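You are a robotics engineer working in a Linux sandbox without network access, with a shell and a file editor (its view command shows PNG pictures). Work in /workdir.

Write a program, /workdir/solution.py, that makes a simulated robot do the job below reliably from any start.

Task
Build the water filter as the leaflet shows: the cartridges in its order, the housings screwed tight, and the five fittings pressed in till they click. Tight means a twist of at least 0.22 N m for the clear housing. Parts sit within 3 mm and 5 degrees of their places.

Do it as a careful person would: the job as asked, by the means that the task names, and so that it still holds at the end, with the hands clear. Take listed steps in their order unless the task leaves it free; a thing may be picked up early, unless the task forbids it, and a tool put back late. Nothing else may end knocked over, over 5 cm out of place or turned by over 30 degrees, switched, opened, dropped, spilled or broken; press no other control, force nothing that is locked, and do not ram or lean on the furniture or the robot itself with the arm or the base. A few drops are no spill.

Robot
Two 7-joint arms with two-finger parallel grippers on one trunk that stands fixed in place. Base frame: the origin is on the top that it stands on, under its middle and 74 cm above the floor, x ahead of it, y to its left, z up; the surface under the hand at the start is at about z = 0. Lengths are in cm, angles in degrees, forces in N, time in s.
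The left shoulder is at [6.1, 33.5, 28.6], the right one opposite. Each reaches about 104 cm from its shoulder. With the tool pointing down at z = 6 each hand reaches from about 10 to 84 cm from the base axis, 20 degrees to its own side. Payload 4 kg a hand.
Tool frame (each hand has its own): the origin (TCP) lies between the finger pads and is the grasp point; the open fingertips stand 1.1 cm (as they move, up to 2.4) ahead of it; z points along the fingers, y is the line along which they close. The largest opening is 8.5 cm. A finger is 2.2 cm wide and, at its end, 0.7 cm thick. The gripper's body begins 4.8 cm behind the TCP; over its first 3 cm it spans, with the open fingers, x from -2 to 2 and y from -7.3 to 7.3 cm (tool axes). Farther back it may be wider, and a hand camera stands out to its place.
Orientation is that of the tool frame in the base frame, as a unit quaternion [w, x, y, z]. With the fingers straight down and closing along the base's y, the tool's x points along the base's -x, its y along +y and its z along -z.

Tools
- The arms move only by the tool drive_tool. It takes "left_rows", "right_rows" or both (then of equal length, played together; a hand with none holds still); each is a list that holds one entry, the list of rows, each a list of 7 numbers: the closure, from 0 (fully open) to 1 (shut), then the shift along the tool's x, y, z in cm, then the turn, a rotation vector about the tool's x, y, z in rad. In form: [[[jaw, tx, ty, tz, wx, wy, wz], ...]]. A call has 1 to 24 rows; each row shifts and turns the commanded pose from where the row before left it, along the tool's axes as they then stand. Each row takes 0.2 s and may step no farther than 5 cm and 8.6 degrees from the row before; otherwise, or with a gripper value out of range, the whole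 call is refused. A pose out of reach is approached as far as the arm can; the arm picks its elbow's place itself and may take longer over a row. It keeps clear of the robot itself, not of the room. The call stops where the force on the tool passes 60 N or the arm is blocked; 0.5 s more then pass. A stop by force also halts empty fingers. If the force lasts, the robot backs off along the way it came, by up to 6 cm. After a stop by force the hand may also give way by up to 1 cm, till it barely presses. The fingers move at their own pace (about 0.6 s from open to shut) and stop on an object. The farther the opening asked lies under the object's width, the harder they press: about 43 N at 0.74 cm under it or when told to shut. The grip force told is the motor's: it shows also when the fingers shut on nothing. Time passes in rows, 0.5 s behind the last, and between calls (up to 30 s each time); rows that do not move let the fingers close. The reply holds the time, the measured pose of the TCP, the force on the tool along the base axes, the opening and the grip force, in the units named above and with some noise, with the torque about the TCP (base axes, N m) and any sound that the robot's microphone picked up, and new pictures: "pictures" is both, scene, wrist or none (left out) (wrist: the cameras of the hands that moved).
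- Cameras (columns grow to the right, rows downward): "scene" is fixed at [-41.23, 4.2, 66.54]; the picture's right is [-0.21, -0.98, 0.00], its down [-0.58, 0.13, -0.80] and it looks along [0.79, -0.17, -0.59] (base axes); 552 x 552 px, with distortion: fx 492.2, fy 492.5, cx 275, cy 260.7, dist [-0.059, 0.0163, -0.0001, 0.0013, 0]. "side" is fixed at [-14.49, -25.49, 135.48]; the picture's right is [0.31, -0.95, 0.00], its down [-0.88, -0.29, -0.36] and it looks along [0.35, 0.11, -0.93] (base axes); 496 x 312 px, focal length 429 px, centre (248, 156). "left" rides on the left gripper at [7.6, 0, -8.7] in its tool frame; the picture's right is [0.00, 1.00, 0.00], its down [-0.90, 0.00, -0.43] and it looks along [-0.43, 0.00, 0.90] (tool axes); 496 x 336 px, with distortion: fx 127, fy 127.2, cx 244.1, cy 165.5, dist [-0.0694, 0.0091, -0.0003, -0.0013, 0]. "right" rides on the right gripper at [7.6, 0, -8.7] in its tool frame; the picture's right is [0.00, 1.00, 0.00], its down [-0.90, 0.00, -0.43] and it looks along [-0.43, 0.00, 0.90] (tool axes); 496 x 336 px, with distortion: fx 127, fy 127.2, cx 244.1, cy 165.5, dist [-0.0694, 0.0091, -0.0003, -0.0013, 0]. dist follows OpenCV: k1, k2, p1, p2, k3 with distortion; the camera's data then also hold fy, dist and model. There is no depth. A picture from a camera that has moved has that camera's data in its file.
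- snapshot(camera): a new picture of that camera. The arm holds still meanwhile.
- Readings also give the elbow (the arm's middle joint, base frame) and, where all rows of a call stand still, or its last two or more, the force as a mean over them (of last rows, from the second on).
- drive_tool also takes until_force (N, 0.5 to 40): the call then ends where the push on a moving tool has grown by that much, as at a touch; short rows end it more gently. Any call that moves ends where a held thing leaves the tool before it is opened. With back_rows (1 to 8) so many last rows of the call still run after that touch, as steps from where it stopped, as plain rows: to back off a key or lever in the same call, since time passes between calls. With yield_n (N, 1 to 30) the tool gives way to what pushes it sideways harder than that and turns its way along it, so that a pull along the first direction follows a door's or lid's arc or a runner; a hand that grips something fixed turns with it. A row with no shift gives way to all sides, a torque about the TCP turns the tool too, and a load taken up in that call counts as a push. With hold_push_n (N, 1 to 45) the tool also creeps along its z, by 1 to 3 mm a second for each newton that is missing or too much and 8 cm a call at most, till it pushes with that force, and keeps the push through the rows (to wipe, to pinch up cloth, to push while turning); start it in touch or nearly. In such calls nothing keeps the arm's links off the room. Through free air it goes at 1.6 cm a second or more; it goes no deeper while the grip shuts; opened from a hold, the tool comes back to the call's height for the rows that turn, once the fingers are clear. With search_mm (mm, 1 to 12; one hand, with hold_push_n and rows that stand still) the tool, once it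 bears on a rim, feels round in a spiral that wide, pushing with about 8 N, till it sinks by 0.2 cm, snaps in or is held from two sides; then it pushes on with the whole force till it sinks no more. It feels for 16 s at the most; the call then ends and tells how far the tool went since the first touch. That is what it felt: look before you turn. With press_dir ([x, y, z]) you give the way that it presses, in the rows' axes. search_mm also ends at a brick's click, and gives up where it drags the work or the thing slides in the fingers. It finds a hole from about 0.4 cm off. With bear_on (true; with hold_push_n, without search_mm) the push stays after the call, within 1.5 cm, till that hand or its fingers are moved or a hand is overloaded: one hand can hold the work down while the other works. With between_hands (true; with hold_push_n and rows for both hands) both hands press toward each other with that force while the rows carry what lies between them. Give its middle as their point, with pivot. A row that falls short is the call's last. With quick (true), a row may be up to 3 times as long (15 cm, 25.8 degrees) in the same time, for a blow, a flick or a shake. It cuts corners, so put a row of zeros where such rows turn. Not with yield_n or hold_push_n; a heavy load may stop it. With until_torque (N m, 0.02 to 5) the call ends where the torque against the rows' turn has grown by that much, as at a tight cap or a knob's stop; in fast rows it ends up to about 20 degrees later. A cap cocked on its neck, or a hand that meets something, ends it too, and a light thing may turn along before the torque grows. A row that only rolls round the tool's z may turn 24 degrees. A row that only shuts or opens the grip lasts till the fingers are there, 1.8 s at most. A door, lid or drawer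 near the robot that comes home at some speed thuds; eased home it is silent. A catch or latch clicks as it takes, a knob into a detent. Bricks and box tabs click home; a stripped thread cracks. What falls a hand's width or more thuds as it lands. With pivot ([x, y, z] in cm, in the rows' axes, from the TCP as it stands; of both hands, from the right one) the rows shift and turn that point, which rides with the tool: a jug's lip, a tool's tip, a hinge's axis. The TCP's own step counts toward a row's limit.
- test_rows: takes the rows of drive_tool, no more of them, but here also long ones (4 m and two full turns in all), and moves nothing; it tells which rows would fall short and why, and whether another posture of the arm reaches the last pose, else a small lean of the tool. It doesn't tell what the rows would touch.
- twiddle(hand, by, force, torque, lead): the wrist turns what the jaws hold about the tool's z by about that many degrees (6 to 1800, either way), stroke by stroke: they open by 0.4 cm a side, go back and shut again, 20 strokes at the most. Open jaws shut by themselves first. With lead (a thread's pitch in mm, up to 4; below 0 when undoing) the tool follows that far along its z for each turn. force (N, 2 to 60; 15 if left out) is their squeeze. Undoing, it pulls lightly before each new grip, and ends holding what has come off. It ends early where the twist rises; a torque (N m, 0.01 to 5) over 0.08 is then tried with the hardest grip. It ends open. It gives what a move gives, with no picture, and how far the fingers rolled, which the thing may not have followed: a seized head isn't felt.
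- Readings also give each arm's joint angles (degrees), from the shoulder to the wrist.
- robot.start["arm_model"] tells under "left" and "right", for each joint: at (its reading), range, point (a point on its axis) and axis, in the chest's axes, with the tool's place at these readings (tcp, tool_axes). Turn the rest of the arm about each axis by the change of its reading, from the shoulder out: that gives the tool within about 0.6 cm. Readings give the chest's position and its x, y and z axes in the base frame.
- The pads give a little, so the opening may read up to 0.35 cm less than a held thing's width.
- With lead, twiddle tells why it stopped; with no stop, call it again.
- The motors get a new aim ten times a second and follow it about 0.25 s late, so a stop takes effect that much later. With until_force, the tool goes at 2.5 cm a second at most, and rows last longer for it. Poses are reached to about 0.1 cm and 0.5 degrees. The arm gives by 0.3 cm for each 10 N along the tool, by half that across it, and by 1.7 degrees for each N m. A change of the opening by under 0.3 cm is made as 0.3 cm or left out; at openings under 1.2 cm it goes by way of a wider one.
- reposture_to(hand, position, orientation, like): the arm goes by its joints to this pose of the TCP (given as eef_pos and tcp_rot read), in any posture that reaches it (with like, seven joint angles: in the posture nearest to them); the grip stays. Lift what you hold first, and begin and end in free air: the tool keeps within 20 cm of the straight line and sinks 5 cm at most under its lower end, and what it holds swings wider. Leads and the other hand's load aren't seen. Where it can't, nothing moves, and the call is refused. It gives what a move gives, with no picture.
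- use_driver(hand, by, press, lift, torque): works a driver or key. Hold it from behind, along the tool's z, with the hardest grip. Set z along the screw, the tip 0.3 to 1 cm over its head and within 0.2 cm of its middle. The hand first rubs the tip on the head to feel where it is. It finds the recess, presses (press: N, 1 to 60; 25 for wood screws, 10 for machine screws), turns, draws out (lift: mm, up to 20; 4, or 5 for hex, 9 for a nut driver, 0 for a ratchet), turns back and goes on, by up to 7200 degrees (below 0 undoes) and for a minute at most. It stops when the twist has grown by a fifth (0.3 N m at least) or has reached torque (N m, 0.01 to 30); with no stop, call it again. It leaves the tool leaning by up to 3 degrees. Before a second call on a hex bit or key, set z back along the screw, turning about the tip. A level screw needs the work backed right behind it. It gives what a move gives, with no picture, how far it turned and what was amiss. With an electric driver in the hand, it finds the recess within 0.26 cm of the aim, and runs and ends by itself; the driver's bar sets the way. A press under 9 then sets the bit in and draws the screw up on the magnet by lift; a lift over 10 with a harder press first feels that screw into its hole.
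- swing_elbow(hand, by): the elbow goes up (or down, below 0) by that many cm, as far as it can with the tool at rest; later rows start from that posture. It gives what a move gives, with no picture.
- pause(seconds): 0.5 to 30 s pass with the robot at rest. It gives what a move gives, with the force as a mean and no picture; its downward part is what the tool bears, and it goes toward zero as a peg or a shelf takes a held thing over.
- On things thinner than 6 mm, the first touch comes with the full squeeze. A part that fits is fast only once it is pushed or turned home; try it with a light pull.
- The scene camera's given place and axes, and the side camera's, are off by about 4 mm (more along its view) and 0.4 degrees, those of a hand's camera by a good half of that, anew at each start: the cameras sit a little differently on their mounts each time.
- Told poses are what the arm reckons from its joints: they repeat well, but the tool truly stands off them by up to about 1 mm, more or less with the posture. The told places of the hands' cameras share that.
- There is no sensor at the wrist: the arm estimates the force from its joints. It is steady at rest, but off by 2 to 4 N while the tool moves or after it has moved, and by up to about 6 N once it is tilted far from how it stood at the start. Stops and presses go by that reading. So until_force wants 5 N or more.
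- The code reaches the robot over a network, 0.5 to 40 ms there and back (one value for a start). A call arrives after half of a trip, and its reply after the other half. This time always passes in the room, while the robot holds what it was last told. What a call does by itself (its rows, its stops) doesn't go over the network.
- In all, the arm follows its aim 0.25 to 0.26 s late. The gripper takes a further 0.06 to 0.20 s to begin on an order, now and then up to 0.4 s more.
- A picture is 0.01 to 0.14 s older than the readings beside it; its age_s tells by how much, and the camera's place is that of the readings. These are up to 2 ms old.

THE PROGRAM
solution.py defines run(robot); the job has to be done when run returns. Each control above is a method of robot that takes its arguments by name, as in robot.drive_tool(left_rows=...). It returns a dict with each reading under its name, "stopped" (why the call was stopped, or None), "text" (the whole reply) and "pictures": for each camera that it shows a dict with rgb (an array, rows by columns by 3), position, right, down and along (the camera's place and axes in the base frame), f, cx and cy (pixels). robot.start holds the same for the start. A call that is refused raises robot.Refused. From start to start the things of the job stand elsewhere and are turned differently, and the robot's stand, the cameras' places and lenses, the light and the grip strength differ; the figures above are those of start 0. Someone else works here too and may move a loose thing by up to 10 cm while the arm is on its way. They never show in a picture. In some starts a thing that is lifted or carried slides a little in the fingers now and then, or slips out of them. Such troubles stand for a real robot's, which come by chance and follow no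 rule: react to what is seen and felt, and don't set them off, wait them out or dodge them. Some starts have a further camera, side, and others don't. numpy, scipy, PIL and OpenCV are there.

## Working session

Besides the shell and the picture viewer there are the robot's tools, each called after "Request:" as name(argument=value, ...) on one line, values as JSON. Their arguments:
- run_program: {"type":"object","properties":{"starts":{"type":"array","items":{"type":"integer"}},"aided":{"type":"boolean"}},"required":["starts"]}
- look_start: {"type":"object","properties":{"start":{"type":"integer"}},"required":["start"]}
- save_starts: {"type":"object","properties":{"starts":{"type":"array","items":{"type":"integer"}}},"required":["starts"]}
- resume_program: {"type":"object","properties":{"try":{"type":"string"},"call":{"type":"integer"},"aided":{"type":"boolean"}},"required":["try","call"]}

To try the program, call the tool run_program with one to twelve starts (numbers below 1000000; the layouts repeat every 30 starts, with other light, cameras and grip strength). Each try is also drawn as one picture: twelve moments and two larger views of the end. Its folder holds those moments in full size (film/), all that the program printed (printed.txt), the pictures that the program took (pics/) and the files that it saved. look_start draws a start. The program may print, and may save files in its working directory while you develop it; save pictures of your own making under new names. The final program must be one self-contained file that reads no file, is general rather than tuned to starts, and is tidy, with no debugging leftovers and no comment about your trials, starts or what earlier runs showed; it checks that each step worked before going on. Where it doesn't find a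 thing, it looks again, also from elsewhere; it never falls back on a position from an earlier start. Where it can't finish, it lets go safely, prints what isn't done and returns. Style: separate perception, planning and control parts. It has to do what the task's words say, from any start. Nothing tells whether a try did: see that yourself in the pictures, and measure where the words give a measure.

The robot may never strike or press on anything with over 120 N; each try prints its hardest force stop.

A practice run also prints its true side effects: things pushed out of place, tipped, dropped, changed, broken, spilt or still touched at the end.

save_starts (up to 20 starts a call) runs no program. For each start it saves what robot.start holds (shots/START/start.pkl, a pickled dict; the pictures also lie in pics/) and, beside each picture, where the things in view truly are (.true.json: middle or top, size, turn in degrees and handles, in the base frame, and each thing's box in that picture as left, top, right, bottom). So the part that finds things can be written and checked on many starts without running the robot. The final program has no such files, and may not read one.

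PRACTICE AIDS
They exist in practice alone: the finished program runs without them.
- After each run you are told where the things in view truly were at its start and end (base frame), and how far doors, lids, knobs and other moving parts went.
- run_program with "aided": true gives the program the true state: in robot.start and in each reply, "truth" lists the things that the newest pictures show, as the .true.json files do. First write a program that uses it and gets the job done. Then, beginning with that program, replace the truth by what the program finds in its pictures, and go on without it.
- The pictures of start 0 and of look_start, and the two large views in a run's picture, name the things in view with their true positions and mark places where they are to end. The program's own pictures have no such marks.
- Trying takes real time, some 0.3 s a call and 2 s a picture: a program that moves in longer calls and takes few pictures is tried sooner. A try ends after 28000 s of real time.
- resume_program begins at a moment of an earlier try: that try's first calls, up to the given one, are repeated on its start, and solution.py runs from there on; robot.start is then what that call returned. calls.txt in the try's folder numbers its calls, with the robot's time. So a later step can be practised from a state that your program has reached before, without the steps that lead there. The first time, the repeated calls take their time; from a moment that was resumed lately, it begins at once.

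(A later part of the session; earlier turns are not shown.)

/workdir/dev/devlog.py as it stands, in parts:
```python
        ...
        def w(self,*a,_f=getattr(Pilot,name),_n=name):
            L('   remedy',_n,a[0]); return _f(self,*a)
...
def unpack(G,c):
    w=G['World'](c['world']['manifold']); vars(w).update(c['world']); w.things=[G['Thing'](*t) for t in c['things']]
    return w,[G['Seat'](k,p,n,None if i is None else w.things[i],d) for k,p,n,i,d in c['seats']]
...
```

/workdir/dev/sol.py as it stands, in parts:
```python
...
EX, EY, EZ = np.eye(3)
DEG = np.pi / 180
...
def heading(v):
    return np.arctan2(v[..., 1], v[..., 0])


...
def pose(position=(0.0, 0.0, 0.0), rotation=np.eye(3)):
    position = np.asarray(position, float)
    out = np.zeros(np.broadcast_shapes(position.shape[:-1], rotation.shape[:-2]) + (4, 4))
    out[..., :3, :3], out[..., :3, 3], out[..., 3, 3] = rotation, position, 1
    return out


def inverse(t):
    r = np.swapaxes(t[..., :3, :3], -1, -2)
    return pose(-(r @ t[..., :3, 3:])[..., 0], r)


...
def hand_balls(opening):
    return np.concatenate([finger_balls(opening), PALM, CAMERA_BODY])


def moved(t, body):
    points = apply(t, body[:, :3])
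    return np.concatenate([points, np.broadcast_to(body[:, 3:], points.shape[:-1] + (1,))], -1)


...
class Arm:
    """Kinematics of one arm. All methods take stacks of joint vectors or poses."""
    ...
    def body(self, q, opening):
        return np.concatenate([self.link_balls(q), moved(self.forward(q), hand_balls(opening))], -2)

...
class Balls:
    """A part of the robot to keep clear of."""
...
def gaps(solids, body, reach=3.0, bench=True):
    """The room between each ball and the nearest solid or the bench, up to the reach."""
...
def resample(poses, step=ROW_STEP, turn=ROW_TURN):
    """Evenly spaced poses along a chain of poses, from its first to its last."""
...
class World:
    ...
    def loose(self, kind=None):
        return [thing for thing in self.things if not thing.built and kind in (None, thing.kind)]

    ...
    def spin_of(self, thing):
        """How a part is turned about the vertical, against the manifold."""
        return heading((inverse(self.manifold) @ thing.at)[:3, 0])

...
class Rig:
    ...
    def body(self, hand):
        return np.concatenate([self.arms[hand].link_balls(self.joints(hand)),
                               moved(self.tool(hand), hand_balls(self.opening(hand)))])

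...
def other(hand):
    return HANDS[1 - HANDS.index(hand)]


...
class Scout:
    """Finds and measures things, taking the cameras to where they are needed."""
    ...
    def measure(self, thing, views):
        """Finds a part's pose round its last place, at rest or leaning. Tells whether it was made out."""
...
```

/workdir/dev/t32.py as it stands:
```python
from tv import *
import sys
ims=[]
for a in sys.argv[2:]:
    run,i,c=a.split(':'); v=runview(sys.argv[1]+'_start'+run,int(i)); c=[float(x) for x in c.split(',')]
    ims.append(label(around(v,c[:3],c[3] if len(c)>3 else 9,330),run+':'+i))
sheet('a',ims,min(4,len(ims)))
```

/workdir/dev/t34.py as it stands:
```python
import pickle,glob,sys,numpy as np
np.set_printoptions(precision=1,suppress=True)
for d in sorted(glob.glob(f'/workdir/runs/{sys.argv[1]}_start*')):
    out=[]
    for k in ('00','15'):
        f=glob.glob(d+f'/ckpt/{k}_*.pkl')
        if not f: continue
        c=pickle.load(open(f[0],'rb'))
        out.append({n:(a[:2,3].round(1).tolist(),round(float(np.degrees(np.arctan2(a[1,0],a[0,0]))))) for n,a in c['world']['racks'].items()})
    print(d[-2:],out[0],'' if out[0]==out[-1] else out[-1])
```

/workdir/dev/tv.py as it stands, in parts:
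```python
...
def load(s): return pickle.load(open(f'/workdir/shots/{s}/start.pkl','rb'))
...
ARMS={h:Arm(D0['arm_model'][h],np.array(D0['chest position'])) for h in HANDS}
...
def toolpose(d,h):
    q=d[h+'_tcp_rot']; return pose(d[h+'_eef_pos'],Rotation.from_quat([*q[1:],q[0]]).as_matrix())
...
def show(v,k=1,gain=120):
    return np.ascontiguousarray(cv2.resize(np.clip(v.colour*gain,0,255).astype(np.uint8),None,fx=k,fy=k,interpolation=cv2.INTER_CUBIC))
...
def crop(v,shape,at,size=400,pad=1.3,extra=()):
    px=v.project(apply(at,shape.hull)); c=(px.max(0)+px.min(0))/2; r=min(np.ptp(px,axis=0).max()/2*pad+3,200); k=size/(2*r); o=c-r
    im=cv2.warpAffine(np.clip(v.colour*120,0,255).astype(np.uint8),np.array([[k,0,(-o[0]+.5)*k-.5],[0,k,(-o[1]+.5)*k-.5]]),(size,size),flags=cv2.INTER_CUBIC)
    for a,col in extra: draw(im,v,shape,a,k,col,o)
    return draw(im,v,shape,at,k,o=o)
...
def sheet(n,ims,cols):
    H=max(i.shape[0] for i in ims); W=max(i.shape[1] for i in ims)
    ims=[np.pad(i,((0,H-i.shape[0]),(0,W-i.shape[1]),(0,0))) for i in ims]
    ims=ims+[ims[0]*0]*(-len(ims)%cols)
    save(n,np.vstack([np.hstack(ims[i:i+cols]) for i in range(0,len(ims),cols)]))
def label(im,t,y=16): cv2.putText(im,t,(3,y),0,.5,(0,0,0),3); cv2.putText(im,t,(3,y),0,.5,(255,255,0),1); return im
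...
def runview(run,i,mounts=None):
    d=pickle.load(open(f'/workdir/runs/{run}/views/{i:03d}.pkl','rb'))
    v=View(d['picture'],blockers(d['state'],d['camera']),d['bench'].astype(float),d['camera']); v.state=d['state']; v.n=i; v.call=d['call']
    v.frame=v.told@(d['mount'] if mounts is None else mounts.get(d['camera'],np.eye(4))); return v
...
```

View /workdir/v/a.png

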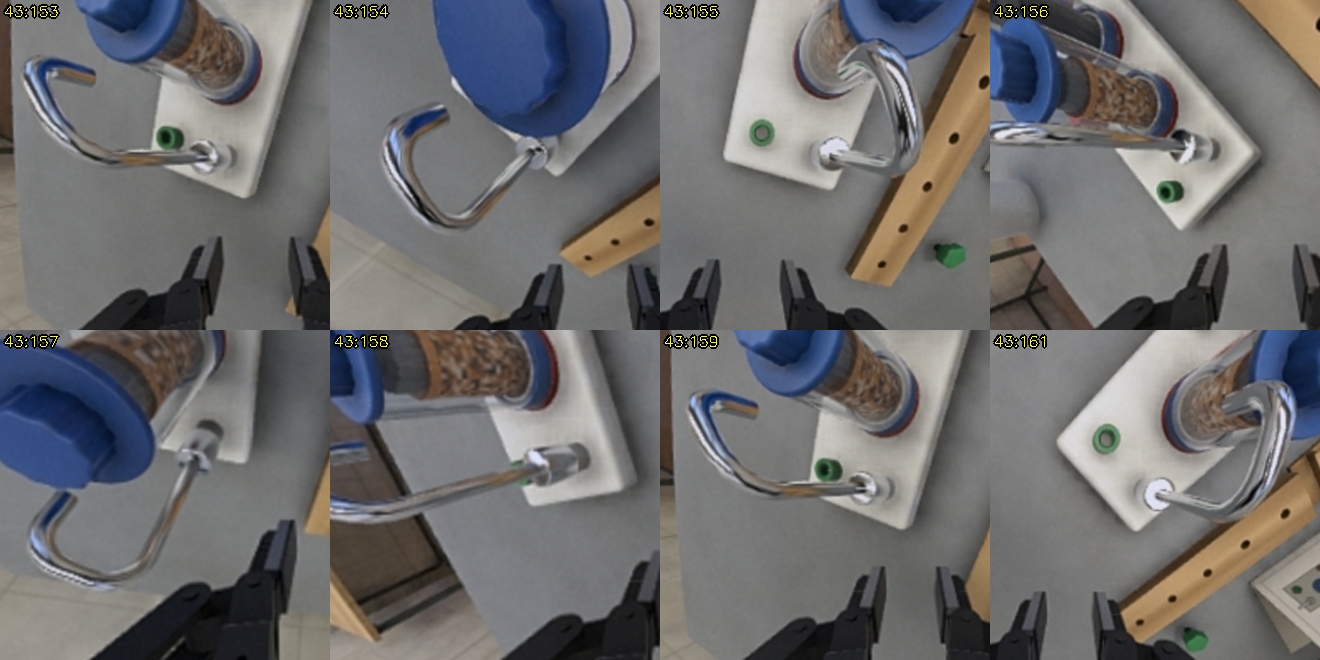

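```bash
cd /workdir/dev; cat devlog.py | head -120
```

```text
"""development wrapper: logs calls, stores raw views"""
import pickle,time,os,numpy as np
np.set_printoptions(precision=2,suppress=True,linewidth=200)
def install(G,tag=''):
    Rig,Pilot,View=G['Rig'],G['Pilot'],G['View']
    log=open('log.txt','w')
    def L(*a): print(*a,file=log,flush=True)
    G['LOG']=L
    S={'n':0,'pic':0}
    call=Rig.call
    def c(self,control,**k):
        r=call(self,control,**k); S['n']+=1
        if control!='snapshot':
            h=k.get('hand') or ('left' if 'left_rows' in k else 'right')
            extra=[l for l in r['text'].split('\n') if not l.startswith(('left','right','chest','t:','truth'))]
            opt={a:b for a,b in k.items() if not a.endswith('rows') and a not in('hand',)}
            L(f"  #{S['n']} {control[:5]} {h[0]} n{len(k.get(h+'_rows',[[]])[0])} {opt or ''} t{r['t']:.0f} p{r[h+'_eef_pos']} F{r[h+'_force']} M{r[h+'_wrist_torque'][2]} w{r[h+'_gripper_width']} q{np.round(r[h+'_joint angles']).astype(int).tolist()}",' | '.join(extra)[:200], 'STOP '+r['stopped'][:90] if r['stopped'] else '')
        return r
    Rig.call=c
    view=Rig.view
    os.makedirs('views',exist_ok=True)
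    def v(self,camera,picture=None,load=None):
        picture=picture or self.call('snapshot',camera=camera)['pictures'][camera]
        out=view(self,camera,picture,load); out.n=S['pic']
        pickle.dump(dict(picture={k:x for k,x in picture.items()},state={k:x for k,x in self.state.items() if k.startswith(('left','right'))},camera=camera,mount=self.mounts.get(camera,np.eye(4)),bench=self.bench.astype(np.float32),call=S['n'],load=load),open(f"views/{S['pic']:03d}.pkl",'wb'))
        L(f"  #{S['n']} view {S['pic']} {camera} eye {out.eye}"); S['pic']+=1
        return out
    Rig.view=v
    fol=Pilot.follow
    def f(self,hand,path,opening=None):
        try: fol(self,hand,path,opening)
        finally:
            with open('paths.pkl','ab') as o:
                for d in getattr(self,'dbg',[]): pickle.dump((S['n'],)+d,o)
            self.dbg=[]
        L(f"     path cost {path.cost:.1f} rows {len(path.poses)-1} miss {self.rig.miss(hand,path.poses[-1]):.2f} qerr {np.degrees(np.abs(self.rig.joints(hand)-path.joints[-1]).max()):.1f} swivel {np.degrees(self.rig.arms[hand].swivel(self.rig.joints(hand))):.0f} cpu {time.process_time():.0f}")
    Pilot.follow=f
    for name in ('raise_elbow','clear_way','detour','reposture'):
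        def w(self,*a,_f=getattr(Pilot,name),_n=name):
            L('   remedy',_n,a[0]); return _f(self,*a)
        setattr(Pilot,name,w)
    return S

def pack(world,seats,rig,n):
    return dict(n=n,state={k:v for k,v in rig.state.items() if k not in('pictures','truth')},mounts=rig.mounts,bench=rig.bench,asked=rig.asked,clicks=rig.clicks,
        world={k:v for k,v in vars(world).items() if k!='things'},things=[(t.kind,t.at,t.built) for t in world.things],
        seats=[(s.kind,s.place,s.name,None if not s.thing else world.things.index(s.thing),s.done) for s in seats])
def unpack(G,c):
    w=G['World'](c['world']['manifold']); vars(w).update(c['world']); w.things=[G['Thing'](*t) for t in c['things']]
    return w,[G['Seat'](k,p,n,None if i is None else w.things[i],d) for k,p,n,i,d in c['seats']]
def job(G,robot,run):
    """runs the job with logs and checkpoints; resumes from the checkpoint that matches robot.start"""
    import glob,json,traceback,builtins
    S=install(G); L=G['LOG']; opts=json.load(open('/workdir/dev/opts.json')); opts.update(opts.get(os.getcwd().split('start')[-1].split('_')[0],{}))
    G['print']=lambda *a:(L('PRINT',*a),builtins.print(f"[{S['n']}]",*a) if opts.get('loud') or str(a[0]).startswith(('Stop','The f')) else None)
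    os.makedirs('ckpt',exist_ok=True); B=G['Builder']; inst=B.install; seats_in_order=G['seats_in_order']; box={}
    def sio(order): box['seats']=seats_in_order(order); return box['seats']
    G['seats_in_order']=sio
    class Enough(Exception): pass
    def install_(self,seat):
        k=box['seats'].index(seat); self.rig.call('pause',seconds=0.5); st=self.rig.state
        pickle.dump(pack(self.world,box['seats'],self.rig,S['n']),open(f"ckpt/{k:02d}_{st['t']:.1f}_{st['left_eef_pos'][0]:.1f}.pkl",'wb'))
        L(f"SEAT {k} {seat.name} call {S['n']} t {st['t']:.0f} cpu {time.process_time():.0f}")
        if k>=opts.get('stop',99): raise Enough()
        if k not in opts.get('skip',[]) and not (k<15 and k%3 in box.setdefault('dead',set())):
            self.ROUNDS=opts.get('rounds',self.ROUNDS)
            inst(self,seat)
            if not seat.done:
                G['print']('GAVE UP',seat.name)
                if seat.thing is None and opts.get('goon'):
                    if 3<=k<15: box['dead'].add(k%3)
                    self.clear_up(); seat.thing=0
        else: seat.thing=0
    B.install=install_
    try:
        if robot.start['t']<1: return run(robot)
        st=robot.start; f=sorted(glob.glob(f"/workdir/runs/*/ckpt/*_{st['t']:.1f}_{st['left_eef_pos'][0]:.1f}.pkl"))[0]
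        c=pickle.load(open(f,'rb')); S['n']=c['n']; L('resumed',f)
        robot.start.update({k:c['state'][k] for k in('arm_model','chest position')})
        rig=G['Rig'](robot); rig.mounts,rig.bench,rig.asked,rig.clicks=c['mounts'],c['bench'],c['asked'],c['clicks']
        world,seats=unpack(G,c); box['seats']=seats; pilot=G['Pilot'](rig,world); scout=G['Scout'](rig,pilot,world); b=B(rig,pilot,scout,world)
        k0=int(os.path.basename(f)[:2])
        for seat in seats[k0:]: b.install(seat)
        G['print']('The filter is built (resumed)')
    except Enough: pass
    except Exception: L(traceback.format_exc()); builtins.print(traceback.format_exc()[-700:])
```

```bash
cd /workdir/dev; cat > t43.py <<'E'
from tv import *
import sys,devlog
def paths(run):
    f=open(f'/workdir/runs/{run}/paths.pkl','rb'); out=[]
    while True:
        try: out.append(pickle.load(f))
        except EOFError: return out
if __name__=='__main__':
  for n,hand,poses,joints,q1,qo in paths(sys.argv[1]):
    if n in map(int,sys.argv[2:]):
        print(n,hand)
        for p,q in zip(poses,joints): print(p[:3,3].round(1),'z',p[:3,2].round(2),'x',p[:3,0].round(2),np.degrees(q).round())
        print('real',np.degrees(q1).round(),'other',np.degrees(qo).round())
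E
python3 t43.py 029_start43 893; python3 t43.py 029_start45 97; grep "^ *#9[67] " ../runs/029_start45/log.txt | cut -c1-200
```

```text
893 right
[ 53.3 -30.4  11.4] z [-0.33  0.19 -0.93] x [0.03 0.98 0.19] [-7. 48. -7. 75. -5. 77. 94.]
[ 53.3 -30.4  16.1] z [-0.33  0.19 -0.93] x [0.03 0.98 0.19] [-7. 45. -8. 72. -5. 83. 93.]
[ 53.3 -30.4  20.8] z [-0.33  0.19 -0.93] x [0.03 0.98 0.19] [-7. 42. -8. 68. -5. 90. 92.]
[ 53.  -29.8  24.4] z [-0.31  0.18 -0.93] x [-0.    0.98  0.19] [-7. 39. -8. 66. -5. 93. 92.]
[ 51.5 -27.6  24.4] z [-0.25  0.14 -0.96] x [-0.13  0.98  0.18] [ -5.  34. -10.  74.  -4.  86.  95.]
[ 49.8 -25.9  24.4] z [-0.18  0.1  -0.98] x [-0.25  0.96  0.15] [ -3.  29. -12.  82.  -2.  79.  98.]
[ 48.1 -24.6  24.4] z [-0.11  0.06 -0.99] x [-0.37  0.92  0.1 ] [ -1.  25. -13.  88.   1.  73. 101.]
[ 46.2 -23.8  24.4] z [-0.04  0.02 -1.  ] x [-0.48  0.87  0.04] [  1.  20. -15.  95.   3.  68. 103.]
[ 45.1 -23.6  22.5] z [ 0. -0. -1.] x [-0.54  0.84 -0.  ] [  2.  19. -16. 101.   6.  61. 104.]
[ 45.1 -23.6  17.8] z [ 0. -0. -1.] x [-0.54  0.84 -0.  ] [  2.  22. -15. 106.   7.  53. 102.]
real [  2.  22. -15. 105.   7.  55. 103.] other [ 18.  21. -10.  71.   3.  88.  88.]
97 left
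[33.  35.9 11.5] z [-0.32 -0.21 -0.92] x [ 0.84 -0.52 -0.17] [  5.  30.  27. 117. -20.  60.  66.]
[32.1 36.2 10.1] z [-0.32 -0.19 -0.93] x [ 0.83 -0.52 -0.19] [  6.  31.  27. 119. -20.  57.  65.]
real [  5.  29.  27. 118. -21.  59.  66.] other [ 75.  44.  18.  82. -15.  56.  37.]
  #96 drive l n4  t160 p[32.99, 35.9, 11.53] F[9.1, -4.7, 39.3] M0.26 w2.45 q[5, 30, 27, 117, -20, 60, 66]  
  #97 drive l n1  t160 p[33.09, 35.91, 11.28] F[1.7, -0.5, 0.6] M-0.14 w2.57 q[5, 29, 27, 118, -21, 59, 66] stops so far: 1, the hardest at 71 N | stopped in row 1 (left hand): the force on the tool p
```

```bash
cd /workdir/dev; grep -n "FACES\b.*=\|FACE_MARKS *=" -A3 src/b_models.py; grep -n "^PORTS" -A3 src/b_models.py; cat tv.py | head -60
```

```text
239:FACES = {"gauge": 1, "knob": 5, "tap": 1}
240:FACE_MARKS = {"gauge": ("needle", 3.6, (0.45, 1.15), -135 * DEG), "knob": ("green", 2.5, (1.25, 1.8), 90 * DEG)}
241-
242-# The bench in the manifold's frame. The leaflet's frame lies at the middle of its lower edge.
243-BENCH_LOW, BENCH_HIGH = np.array([-59.0, -36.0]), np.array([59.0, 45.0])
188:PORTS = {"gauge": (-15.8, 1.9), "connector": (-15.8, -3.5), "plug": (4.4, -5.4),
189-         "tap": (15.8, 1.8), "knob": (15.8, -3.8)}
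190-PORT_LOOKS = {"gauge": "black", "connector": "blue", "plug": "red", "tap": "none", "knob": "green"}
191-PLATE_LOW, PLATE_HIGH = np.array([-19.0, -7.0, 0.0]), np.array([19.0, 4.6, PLATE_TOP])
import pickle,numpy as np,cv2,time,json,glob
import sol
from sol import *
np.set_printoptions(precision=2,suppress=True,linewidth=200)
def load(s): return pickle.load(open(f'/workdir/shots/{s}/start.pkl','rb'))
D0=load(0)
ARMS={h:Arm(D0['arm_model'][h],np.array(D0['chest position'])) for h in HANDS}
BENCH0=np.c_[box_points((0,-50),(56,50),2.),np.zeros(28*50)]
def toolpose(d,h):
    q=d[h+'_tcp_rot']; return pose(d[h+'_eef_pos'],Rotation.from_quat([*q[1:],q[0]]).as_matrix())
def blockers(d,cam):
    out=[MAST_FOOT,MAST_POLE]
    for h in HANDS:
        q=np.radians(d[h+'_joint angles']); w=min(8.5,d[h+'_gripper_width'])
        hb=hand_balls(w) if h!=cam else np.concatenate([finger_balls(w),PALM])
        out+=[ARMS[h].column,ARMS[h].link_balls(q),moved(toolpose(d,h),hb)]
    return np.concatenate(out)
def startviews(s):
    d=load(s); return {c:View(p,blockers(d,c),BENCH0,c) for c,p in d['pictures'].items()}
def capview(n,cam):
    d=pickle.load(open(f'/workdir/cap/{n}.pkl','rb')); return View(d,blockers(d,cam),BENCH0,cam)
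def show(v,k=1,gain=120):
    return np.ascontiguousarray(cv2.resize(np.clip(v.colour*gain,0,255).astype(np.uint8),None,fx=k,fy=k,interpolation=cv2.INTER_CUBIC))
def masked(v,k=1):
    im=show(v,k); m=cv2.resize((v.depth<900).astype(np.uint8),None,fx=3*k,fy=3*k,interpolation=cv2.INTER_NEAREST)[:im.shape[0],:im.shape[1]]>0
    im[m]=im[m]*0.6+np.array([0,90,0]); return im
def draw(im,v,shape,at,k=1,col=(255,255,0),o=(0,0)):
    p=apply(at,shape.edges(apply(inverse(at),v.eye),0.25)[0])
    for q in (v.project(p[v.sees(p)])-o+.5)*k-.5: cv2.circle(im,(int(round(q[0])),int(round(q[1]))),0 if k<4 else 1,col,-1)
    return im
def crop(v,shape,at,size=400,pad=1.3,extra=()):
    px=v.project(apply(at,shape.hull)); c=(px.max(0)+px.min(0))/2; r=min(np.ptp(px,axis=0).max()/2*pad+3,200); k=size/(2*r); o=c-r
    im=cv2.warpAffine(np.clip(v.colour*120,0,255).astype(np.uint8),np.array([[k,0,(-o[0]+.5)*k-.5],[0,k,(-o[1]+.5)*k-.5]]),(size,size),flags=cv2.INTER_CUBIC)
    for a,col in extra: draw(im,v,shape,a,k,col,o)
    return draw(im,v,shape,at,k,o=o)
def save(n,im): cv2.imwrite(f'/workdir/v/{n}.png',im[:,:,::-1])
def sheet(n,ims,cols):
    H=max(i.shape[0] for i in ims); W=max(i.shape[1] for i in ims)
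    ims=[np.pad(i,((0,H-i.shape[0]),(0,W-i.shape[1]),(0,0))) for i in ims]
    ims=ims+[ims[0]*0]*(-len(ims)%cols)
    save(n,np.vstack([np.hstack(ims[i:i+cols]) for i in range(0,len(ims),cols)]))
def label(im,t,y=16): cv2.putText(im,t,(3,y),0,.5,(0,0,0),3); cv2.putText(im,t,(3,y),0,.5,(255,255,0),1); return im
def truth(s):
    th={}
    for f in glob.glob(f'/workdir/shots/{s%30}/pics/*.true.json'):
        for t in json.load(open(f))['things']: th[(t['name'],tuple(t['centre']))]=t
    return list(th.values())
def mounted(n,cam,mount):
    v=capview(n,cam); v.frame=v.told@mount; return v
def around(v,c,r,size=460):
    px=v.project(np.array(c,float)); rr=r*v.scale(np.array(c,float)); k=size/(2*rr); o=px-rr
    return cv2.warpAffine(np.clip(v.colour*120,0,255).astype(np.uint8),np.array([[k,0,(-o[0]+.5)*k-.5],[0,k,(-o[1]+.5)*k-.5]]),(size,size),flags=cv2.INTER_CUBIC)
def runview(run,i,mounts=None):
    d=pickle.load(open(f'/workdir/runs/{run}/views/{i:03d}.pkl','rb'))
    v=View(d['picture'],blockers(d['state'],d['camera']),d['bench'].astype(float),d['camera']); v.state=d['state']; v.n=i; v.call=d['call']
    v.frame=v.told@(d['mount'] if mounts is None else mounts.get(d['camera'],np.eye(4))); return v
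def runviews(run): return [runview(run,i) for i in range(len(glob.glob(f'/workdir/runs/{run}/views/*.pkl')))]
def ortho(views,at,z=0,low=(-62,-38),high=(62,48),cell=.2):
    xs,ys=np.meshgrid(np.arange(low[0],high[0],cell),np.arange(high[1],low[1],-cell)); P=apply(at,np.stack([xs,ys,xs*0+z],-1).reshape(-1,3))
    tot=0;W=0
```

```bash
cd /workdir/dev; cat > t44.py <<'E'
from tv import *
import devlog,sys
def ck(run,k):
    c=pickle.load(open(sorted(glob.glob(f'/workdir/runs/{run}/ckpt/{k:02d}_*'))[0],'rb')); return devlog.unpack(vars(sol),c)
if __name__=='__main__':
    # run ckpt kind views...
    run=sys.argv[1]; w,seats=ck(run,int(sys.argv[2])); t=[t for t in w.things if t.kind==sys.argv[3]][0]
    print(np.degrees(w.spin_of(t)))
    sheet('a',[label(crop(runview(run,int(i)),t.shape,t.at,330,1.4),i) for i in sys.argv[4:]],4)
E
python3 t44.py 029_start43 19 tap 153 154 155 156 157 158 159 161
```

```text
0.12958461793702616
```

View /workdir/v/a.png

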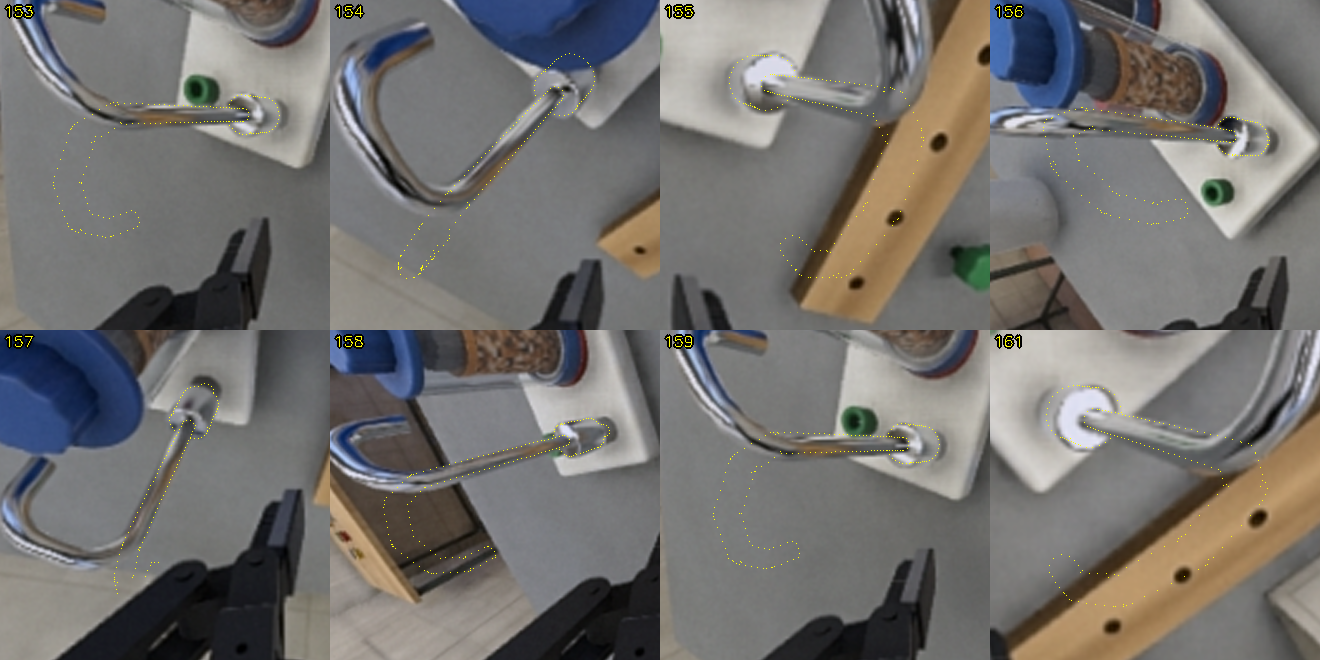

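```bash
cd /workdir/dev; python3 t43.py 029_start45 96; python3 - <<'E'
from t44 import *
w,s=ck('029_start45',1)
for t in w.things[:12]: print(t.kind,t.centre)
print({k:(v[:3,3],np.degrees(heading(v[:3,0]))) for k,v in w.racks.items()})
ims=[show(runview('029_start45',i),1) for i in (27,28,29)]
vs=[runview('029_start43',i) for i in (148,149,150,151,152)]
sheet('a',ims+[label(show(v,1),str(v.n)) for v in vs],3)
E
```

```text
96 left
[19.1 44.1 15.6] z [-0.32 -0.18 -0.93] x [ 0.49 -0.87  0.  ] [-12.  14.  29. 130.  -3.  59. 104.]
[22.5 42.9 14.3] z [-0.32 -0.18 -0.93] x [ 0.6  -0.8  -0.05] [ -8.  18.  28. 128.  -7.  58.  95.]
[25.8 41.2 12.9] z [-0.32 -0.18 -0.93] x [ 0.69 -0.72 -0.1 ] [ -4.  23.  28. 125. -12.  57.  85.]
[29.1 38.9 11.5] z [-0.32 -0.19 -0.93] x [ 0.77 -0.62 -0.14] [  1.  27.  27. 122. -16.  57.  75.]
[32.1 36.2 10.1] z [-0.32 -0.19 -0.93] x [ 0.83 -0.52 -0.19] [  6.  31.  27. 119. -20.  57.  65.]
real [  5.  30.  27. 117. -20.  60.  66.] other [ 75.  44.  18.  82. -15.  56.  37.]
housing [  6.27 -16.04   2.8 ]
housing [ 35.25 -28.11   2.8 ]
housing [ 19.35 -22.86   2.8 ]
tube [27.84 37.85  5.6 ]
tube [22.61 38.19  5.6 ]
seal [23.23 20.85  3.05]
seal [37.26 29.02  1.85]
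seal [36.89 37.73  1.85]
orange [41.74 55.25  3.6 ]
black [30.21 48.2   3.6 ]
white [46.16 41.03  3.6 ]
gauge [42.39  8.19  1.8 ]
{'seal': (array([36.93, 28.95,  0.  ]), np.float64(91.99999800667379)), 'spare': (array([37.93, -3.55,  0.  ]), np.float64(90.00000250447816)), 'tube': (array([22.43, 37.95,  0.  ]), np.float64(173.99999801180195))}
```

View /workdir/v/a.png

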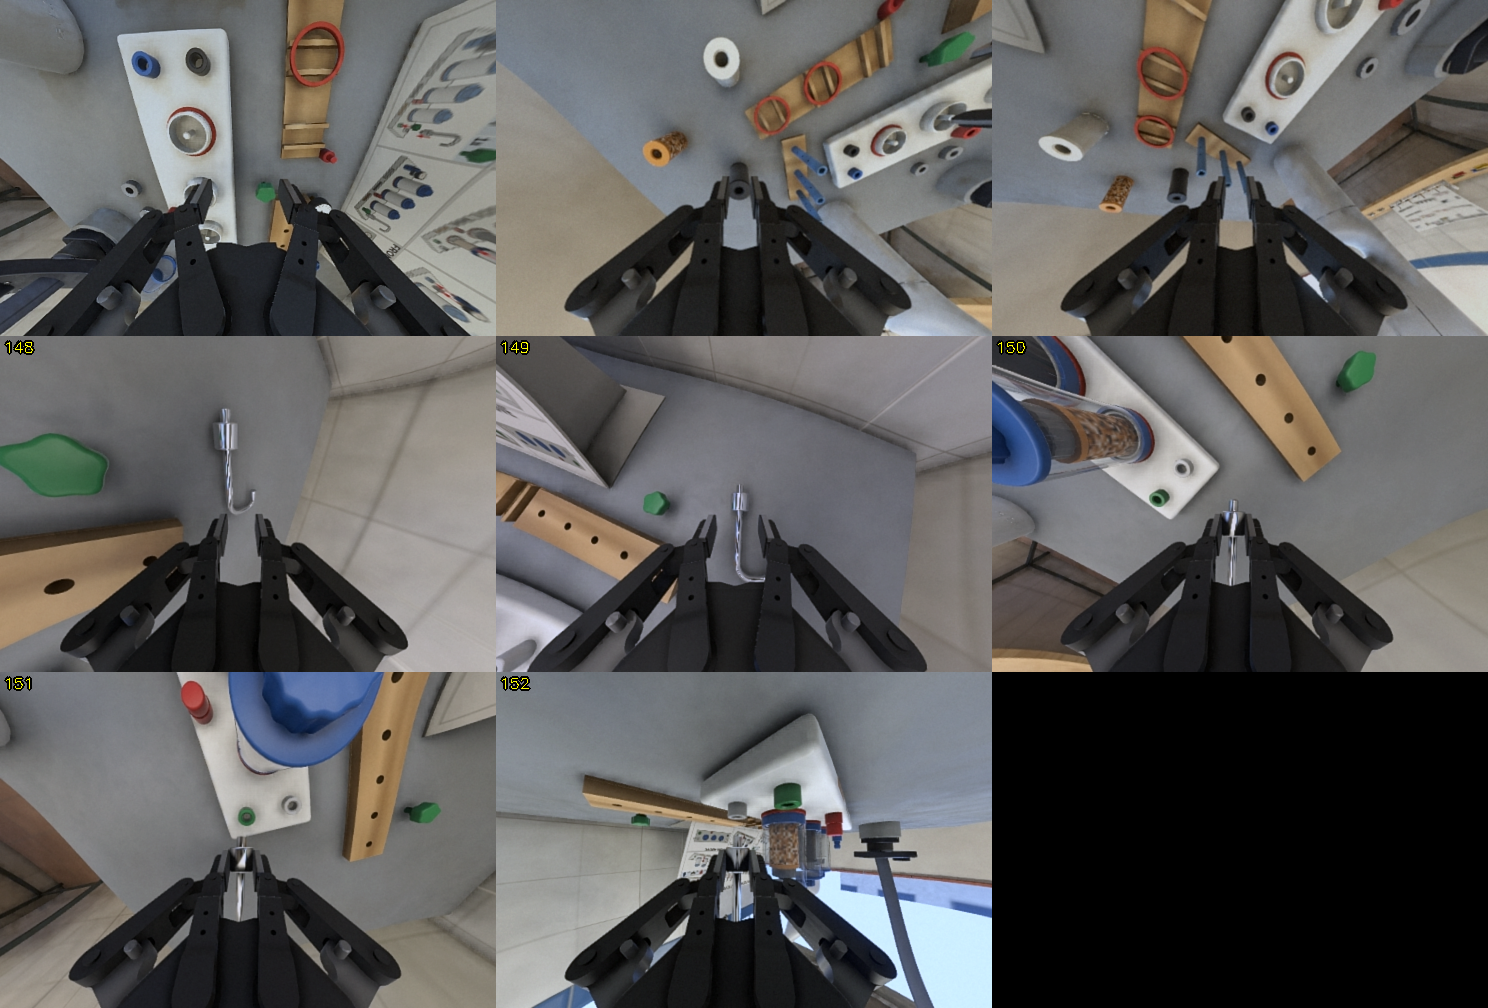

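```bash
cd /workdir/dev; cat > t45.py <<'E'
from t44 import *
from t43 import paths
run,k,n=sys.argv[1],int(sys.argv[2]),int(sys.argv[3]); w,s=ck(run,k)
for m,hand,poses,joints,q1,qo in paths(run):
  if m==n:
    a=ARMS[hand]; b=ARMS[other(hand)]; ob=b.body(qo,6.7); L=len(Arm.LINKS)
    solids=w.solids()+[Balls(b.column,.5),Balls(ob[1:L],1.5),Balls(ob[L:],1.5),Balls(a.column,.5)]
    name=lambda s:type(s).__name__+str(((s.low+s.high)/2).round().astype(int).tolist())
    for T in resample(poses,1.3,5*DEG):
        sw=moved(T,hand_balls(float(sys.argv[4]))); g=[gaps([s],sw,bench=False).min() for s in solids]; i=np.argmin(g); print(T[:3,3],'%.2f'%g[i],name(solids[i]))
E
python3 t45.py 029_start45 1 96 2.2; grep -B2 -A3 "^ *#96 " ../runs/029_start45/log.txt | cut -c1-200; python3 t32.py 029 45:27:27,38,3,14 45:28:27,38,3,14 45:29:27,38,3,14 45:20:27,38,3,14;  python3 t34.py 029 2>&1 | tail -15
```

```text
[19.14 44.14 15.64] 3.00 Block[146, 12, 99]
[20.24 43.74 15.19] 3.00 Block[146, 12, 99]
[21.35 43.33 14.73] 3.00 Block[146, 12, 99]
[22.45 42.93 14.28] 3.00 Block[146, 12, 99]
[23.5  42.39 13.84] 2.47 Drums[23, 38, 6]
[24.55 41.84 13.4 ] 1.86 Drums[23, 38, 6]
[25.6  41.3  12.96] 1.74 Drums[23, 38, 6]
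[26.59 40.65 12.54] 1.54 Drums[28, 38, 6]
[27.56 39.97 12.12] 0.28 Drums[28, 38, 6]
[28.54 39.29 11.7 ] -0.17 Drums[28, 38, 6]
[29.48 38.56 11.29] -0.38 Drums[28, 38, 6]
[30.36 37.76 10.89] 0.15 Drums[28, 38, 6]
[31.25 36.96 10.49] 1.35 Drums[28, 38, 6]
[32.14 36.17 10.09] 2.47 Drums[28, 38, 6]
  #95 pause r n0 {'seconds': 0.5} t158 p[29.74, 16.38, 9.72] F[0.7, -0.3, -0.2] M-0.05 w6.73 q[75, 44, 18, 82, -15, 56, 37]  
SEAT 1 the seal of socket 2 call 95 t 158 cpu 31
  #96 drive l n4  t160 p[32.99, 35.9, 11.53] F[9.1, -4.7, 39.3] M0.26 w2.45 q[5, 30, 27, 117, -20, 60, 66]  
     path cost 2.1 rows 4 miss 1.70 qerr 3.3 swivel -13 cpu 31
  #97 drive l n1  t160 p[33.09, 35.91, 11.28] F[1.7, -0.5, 0.6] M-0.14 w2.57 q[5, 29, 27, 118, -21, 59, 66] stops so far: 1, the hardest at 71 N | stopped in row 1 (left hand): the force on the tool p
PRINT the seal of socket 2: the left arm was stopped on its way: stopped in row 1 (left hand): the force on the tool passed its limit at 71 N (the readings are from after the stop); the commanded pose
24 {'seal': ([35.1, 18.7], 92), 'spare': ([38.1, -18.8], 90), 'tube': ([20.6, 23.2], 176)} 
25 {'seal': ([43.4, 27.3], 84), 'spare': ([42.9, -3.7], 90), 'tube': ([29.9, 37.8], 172)} 
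26 {'seal': ([42.5, 28.0], 84), 'spare': ([43.0, -3.5], 90), 'tube': ([28.0, 41.0], 24)} 
27 {'seal': ([19.9, 20.3], 142), 'spare': ([39.9, -0.2], 136), 'tube': ([-7.6, 9.8], 42)} 
28 {'seal': ([41.7, 15.8], 102), 'spare': ([43.2, -13.7], 90), 'tube': ([26.7, 29.3], 12)} 
29 {'seal': ([38.3, 23.0], 94), 'spare': ([40.8, -10.0], 90), 'tube': ([20.3, 28.5], 176)} 
43 {'seal': ([34.0, 4.5], 136), 'spare': ([54.5, -14.5], 136), 'tube': ([17.0, 3.5], 48)} 
44 {'seal': ([43.8, 29.1], 94), 'spare': ([42.8, -3.9], 90), 'tube': ([27.3, 38.6], 0)} 
45 {'seal': ([36.9, 29.0], 92), 'spare': ([37.9, -3.5], 90), 'tube': ([22.4, 38.0], 174)} {'seal': ([36.9, 29.0], 92), 'spare': ([37.9, -3.5], 90), 'tube': ([24.7, 37.5], 166)}
46 {'seal': ([44.9, 40.8], 84), 'spare': ([42.9, 6.3], 90), 'tube': ([29.9, 50.8], 160)} 
47 {'seal': ([42.5, -2.3], 88), 'spare': ([43.0, -33.3], 90), 'tube': ([18.5, 8.7], 22)} 
49 {'seal': ([41.3, 22.9], 92), 'spare': ([43.3, -13.6], 90), 'tube': ([22.3, 26.9], 172)} 
```

```bash
cd /workdir/dev; grep -h "take tap\|grasp width 2\.[0-9]* of 2.20" ../runs/029_start*/log.txt | grep -A1 "take tap" | grep -v "^--" | paste - - | cut -c1-150;  python3 - <<'E'
from t44 import *
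run='029_start43'
w,s=ck(run,18); t=w.loose('tap')[0]; print(t.at)
vs=[runview(run,i) for i in (148,149)]
sol.LOG=print
Scout(None,None,w).measure(t,vs); print(t.at)
T0=toolpose(vs[1].state,'right')@pose(5.1*EZ); v=runview(run,152); T1=toolpose(v.state,'right')
at=T1@inverse(T0)@t.at; print(at, np.degrees(heading((inverse(w.manifold)@at)[:3,0])))
sheet('a',[crop(x,t.shape,t.at,400) for x in vs]+[crop(v,t.shape,at,400)],3)
E
./lg 029_start43 876 888 | cut -c1-150
```

```text
    take tap right cost 10.8 pitch 60 width 0.7 open 2.9 via None	    take tap left cost 5.3 pitch 45 width 0.7 open 2.9 via None
    take tap left cost 15.6 pitch 90 width 2.2 open 4.4 via [44.84 64.73  1.25]	    grasp width 2.48 of 2.20 error [-0.04  0.03  0.05] force [ 3.6 -1.
    take tap left cost 7.7 pitch 45 width 0.7 open 2.9 via None	    take tap left cost 9.2 pitch 45 width 2.2 open 4.4 via None
    grasp width 2.50 of 2.20 error [ 0.05 -0.06  0.  ] force [-2.9 -1.3  1.4] grip 56.4	    take tap right cost 7.2 pitch 45 width 0.7 open 2.9 via No
    take tap left cost 12.7 pitch 105 width 2.2 open 4.4 via [43.6  54.1   1.25]	    grasp width 2.45 of 2.20 error [0.02 0.01 0.02] force [-0.2 -0.6 
    take tap left cost 11.8 pitch 60 width 2.2 open 4.4 via None	    grasp width 2.48 of 2.20 error [ 0.   -0.04 -0.06] force [ 0.4 -2.3 -2.1] grip 48
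    take tap left cost 9.2 pitch 45 width 0.7 open 2.9 via None	    take tap right cost 7.7 pitch 60 width 2.2 open 4.4 via None
    grasp width 2.48 of 2.20 error [ 0.    0.05 -0.01] force [ 1.3 -0.5  5.4] grip 55.5	    take tap right cost 8.8 pitch 60 width 2.2 open 4.4 via No
    grasp width 2.44 of 2.20 error [ 0.06  0.   -0.06] force [3.4 2.2 0.9] grip 53.5	    take tap left cost 7.6 pitch 45 width 2.2 open 4.4 via None
    grasp width 2.48 of 2.20 error [-0.02 -0.04  0.01] force [-0.3  1.8 -1.1] grip 49.4	    take tap right cost 9.4 pitch 45 width 0.7 open 2.9 via No
    take tap right cost 10.6 pitch 45 width 0.7 open 1.6 via None	    take tap left cost 11.7 pitch 45 width 0.7 open 1.6 via None
    take tap right cost 15.2 pitch 45 width 2.2 open 4.4 via None	    take tap left cost 11.9 pitch 60 width 0.7 open 2.9 via None
[[  0.91  -0.01  -0.42  75.5 ]
 [ -0.42  -0.03  -0.91 -15.17]
 [  0.     1.    -0.03   1.22]
 [  0.     0.     0.     1.  ]]
    leaning 0.48 lean 95 
    locate tap score 0.34 newest 0.51 lean 96 at [ 74.13 -22.2    0.84] moved [-0.2  -0.22 -0.19]
[[  0.9   -0.12  -0.42  75.27]
 [ -0.43  -0.06  -0.9  -15.4 ]
 [  0.08   0.99  -0.1    1.36]
 [  0.     0.     0.     1.  ]]
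[[ -1.     0.08   0.01  45.03]
 [ -0.08  -1.    -0.01 -23.76]
 [  0.01  -0.01   1.     6.28]
 [  0.     0.     0.     1.  ]] -130.43953083045005
#876 view 152 right
in hand 0.34 free 0.34 change [-0. 0. -0.] pitch 0.0 width 2.48
mouth support 0.58 off axis [-0.03 0.03] singles [0.03 0.03]0.83 [-0.08 -0.03]0.88 [0.05 -0.24]0.60
#877 r n1 t1482 p[45.13,-25.5,9.01] F[1.8,-2.1,5.9] w2.48
#878 r n1 {uf7.0} t1482 p[45.12,-25.52,8.49] F[1.8,-1.1,5.2] w2.48
#879 r n1 {uf7.0} t1483 p[45.19,-25.39,8.06] F[0.2,-0.2,3.8] w2.48
lined up [0.04 0.09 4.63] lean 0.3
#880 r n9 {uf7.0} t1485 p[45.17,-25.36,7.39] F[3.0,2.4,6.8] w2.48 !r8 touch; the commanded pose now lies on the row's line,as far along as the tool go
entered True [0.02 0.12 3.97] force [3. 2.4 6.8]
#881 r n3 {'hold_push_n': 10,'search_mm': 4,'press_dir': [0.8633133214667994,-0.0007035968390112779,0.5046678253360826]} t1488 p[45.22,-25.31,6.53] F[
entered False [0.11 0.19 3.11] force [0. -0.6 6. ]
down [0.1 0.23 3.11] force [0. -0.6 6. ] tips 4.35
#882 r n1 t1489 p[45.22,-25.31,6.52] F[0.3,-0.4,4.6] w3.8
#883 r n4 t1491 p[45.18,-29.72,9.04] F[0.4,0.4,5.8] w3.8
#884 r n18 t1495 p[54.17,-25.71,10.93] F[-1.2,-0.2,3.9] w3.8
#885 r n12 t1498 p[53.04,-20.73,12.17] F[0.9,0.6,1.0] w3.8
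#886 view 153 right
#887 r n6 t1500 p[48.77,-17.33,15.35] F[-2.0,0.7,2.8] w3.8
#888 view 154 right
inspect tap score 0.11 off [-0. -0. 0.] lean 0.3
```

View /workdir/v/a.png

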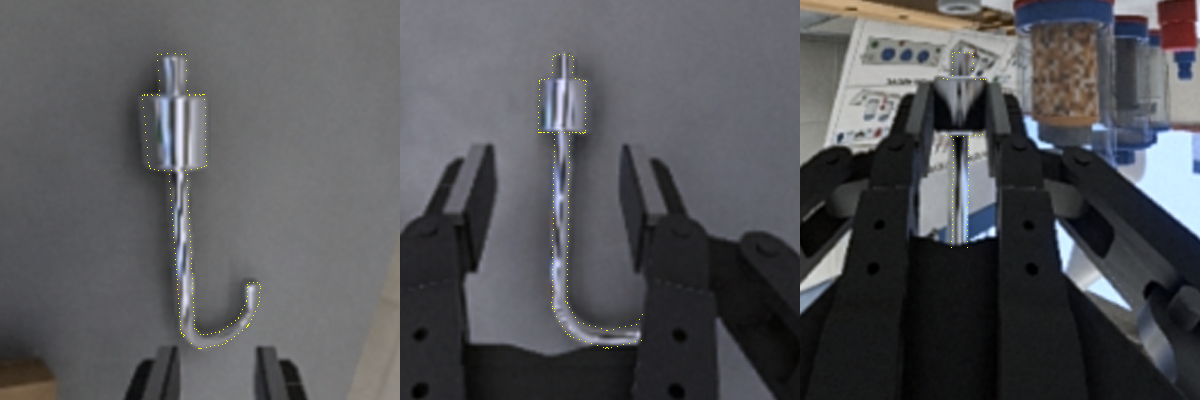

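```bash
cd /workdir/dev; ./lg 029_start43 855 863 | cut -c1-150; sed -n '/^def likeness/,/^def facing/p' src/d_perception.py; sed -n '/^def fit(/,/^def calibrate/p' src/d_perception.py
```

```text
#855 r n3 t1439 p[19.12,-5.27,15.31] F[-0.2,0.4,1.5] w0.0
#856 r n3 t1440 p[12.63,-6.86,13.27] F[-1.3,-0.2,2.1] w0.0
#857 view 147 right
bore covered 1.00
inspect connector score 0.66 off [-0.06 0.11 -0. ] lean 0.0
#858 pause r n0 {'seconds': 0.5} t1442 p[12.62,-6.75,13.26] F[-1.8,-0.2,2.1] w0.0
SEAT 18 the tap call 858 t 1442 cpu 106
#859 r n19 t1452 p[68.07,-23.43,15.25] F[-0.3,3.0,1.1] w2.88
#860 r n2 t1453 p[68.01,-23.43,6.26] F[-0.8,1.3,2.2] w2.88
#861 view 148 right
locate tap score 0.35 newest 0.46 lean 96 at [71.25 -21.02 1.97] moved [-3.08 0.97 0.93]
#862 r n7 t1457 p[72.45,-21.25,6.92] F[0.4,-1.2,4.9] w4.39
#863 view 149 right
leaning 0.48 lean 95
locate tap score 0.46 newest 0.38 lean 95 at [71.25 -20.99 1.96] moved [0. 0.03 -0. ]
take tap right cost 7.7 pitch 60 width 2.2 open 4.4 via None
def likeness(shape, at, views):
    """The share of the shape's picture that has the colours it should have."""
    values = []
    inner = np.concatenate([shape.a + share * shape.length[:, None] * shape.axis for share in (0.2, 0.5, 0.8)])
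    rims = shape.hull.reshape(len(shape.a), 2, 16, 3)
    middles = rims.mean(2, keepdims=True)
    rims = 0.3 * middles + 0.6 * rims + 0.1 * middles[:, ::-1]
    points = apply(at, np.concatenate([inner, rims.reshape(-1, 3)[::2]]))
    for view in views:
        seen = points[view.sees(points)]
        eye = apply(inverse(at), view.eye)
        looks = shape.cast(eye, unit(apply(inverse(at), seen) - eye))[0]
        for name, look in LOOK.items():
            if look and (looks == look).any():
                values.append(sample(view.feature(LIKENESS.get(name, "plain")), view.project(seen[looks == look])))
    return float(np.concatenate(values).mean()) if values else 0.0


def scored(shape, at, views, *how, **more):
    """Fits a shape to the pictures. Gives its pose and a score from 0 to 1 for its edges and its colours."""
    at, support = fit(shape, at, views, *how, **more)
    return at, support * np.sqrt(likeness(shape, at, views))


def best_of(finds):
    return max(finds, key=lambda find: find[1])


def match(kind, at, views, slack, reaches=(4, 3, 2, 1.5)):
    """Fits a part to the pictures. The knob is tried with its corners turned in several ways."""
    if kind != "knob":
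        return scored(SHAPES[kind], at, views, slack, reaches=reaches)
    spins = spun(np.arange(4) * 18 * DEG)
    slack = np.maximum(slack, [0, 0, 0.15 * (abs(at[2, 2]) < 0.99), 0, 0, 0.1])
    finds = (scored(KNOB_WITH_CORNERS, at @ spin, views, slack, reaches=reaches) for spin in spins)
    return best_of((found @ inverse(spin), score) for (found, score), spin in zip(finds, spins))


def settle(kind, at, views):
    """Fits a part that rests on a level top."""
    return match(kind, at, views, [1, 1, 0, 0, 0, 0.3 * (abs(at[2, 2]) < 0.99)])


def leaning(kind, at, views):
    """Fits a part that may lean on something."""
    at, score = match(kind, at, views, [0.7, 0.7, 0.7, 0.3, 0.3, 0.3], (6, 4, 3, 2, 1.5))
    return at, score * (apply(at, SHAPES[kind].hull)[:, 2].min() > -0.4)


def propped(at, views):
    """The best fit for a tap whose body lies about here and whose spout may rest on something, and its score."""
    shape, body = SHAPES["tap"], apply(at, 2.4 * EZ)
    tilts, rolls = grid(np.array([93, 85, 77]) * DEG, np.arange(16) * np.pi / 8)
    guesses = pose(body, about(EZ, heading(at[:3, 2])) @ about(EY, tilts) @ about(EZ, rolls)) @ pose(-2.4 * EZ)
    guesses = guesses[apply(guesses, shape.hull)[..., 2].min(1) > body[2] - 1.9]
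    at, score = best_of(scored(shape, guess, views, [0.5, 0.5, 0.05, 0.1, 0.1, 0.1], pivot=body)
                        for guess in sorted(guesses, key=lambda guess: -likeness(shape, guess, views))[:4])
    return at, 0.75 * score


def tumble(kind, at, views, spread=1.0):
    """The best fit near a pose for a part that may be leaning any way. Gives its pose and its score."""
    shape, random, finds = SHAPES[kind], np.random.default_rng(0), []
    for count, size in ((300, spread), (120, 0.4 * spread)):
        guesses = [shifted(turned(at, from_rotvec(size * random.normal(0, 0.5, 3)), apply(at, shape.middle)),
                           size * random.normal((0, 0, 0.5), 1.0)) for _ in range(count)]
        guesses = [shifted(guess, max(0, -apply(guess, shape.hull)[:, 2].min()) * EZ) for guess in guesses]
        for guess in sorted(guesses, key=lambda guess: -likeness(shape, guess, views))[:count // 20] + [at]:
            finds.append(leaning(kind, guess, views))
        at, score = best_of(finds)
    return at, score


def search(kind, plan, floors, tries):
    """Poses at which a part may rest, with their scores, best first. A floor is a height and its cells."""
    found = []
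    size = np.ptp(SHAPES[kind].hull, axis=0).max()
    for floor, allowed, rests in floors:
        for rest in rests if allowed.any() else ():
            angles = np.arange(0, 360, 360 if rest[0] % 180 == 0 else 7.5 if size > 6 else 30) * DEG
            scores, chosen = plan.best(part_template(kind, rest, floor), angles)
            scores[~allowed] = -9
            for i, cell in enumerate(plan.peaks(scores, tries, 2.5, max(0.06, 0.35 * scores.max()))):
                yaws = chosen[cell] + np.arange(8 if size < 5 and len(angles) > 1 and i == 0 else 1) * np.pi / 4
                guesses = pose(plan.points[cell] + floor * EZ, about(EZ, yaws)) @ rest_pose(kind, rest)
                views = best_views(plan.views, apply(guesses[0], SHAPES[kind].middle), 4)
                if views:
                    found.append((*best_of(settle(kind, at, views) for at in guesses), views))
    found.sort(key=lambda find: -find[1])
    if kind == "tap":
        return sorted((propped(at, views) for at, _, views in found[:5]), key=lambda find: -find[1])
    return [find[:2] for find in found]


def facing(kind, at, views):
def fit(shape, at, views, slack, axes=np.eye(3), pivot=None, reaches=(4, 3, 2, 1.5)):
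    """Moves a shape until its edges lie on those of the pictures. Gives the pose and the share of edges met."""
    frame = pose(apply(at, shape.hull.mean(0)) if pivot is None else pivot, axes)
    spent, support = np.zeros(6), 0.0
    for reach in reaches:
        points, gradients, offsets, strengths = (
            np.concatenate(x) for x in zip(*(measure_edges(shape, at, view, reach) for view in views)))
        if len(points) < 8:
            return at, 0.0
        rows = motion_rows(points, gradients, frame)
        step = robust_step(rows, offsets, strengths, np.maximum(slack, 1e-4), spent, reach)
        motion = nudge(frame, step)
        at, frame, spent = motion @ at, pose(apply(motion, frame[:3, 3]), axes), spent + step
        support = float(np.mean(strengths * np.exp(-((offsets - rows @ step) / 0.8) ** 2)))
    return at, support


def calibrate(shape, at, views, mounts):
```

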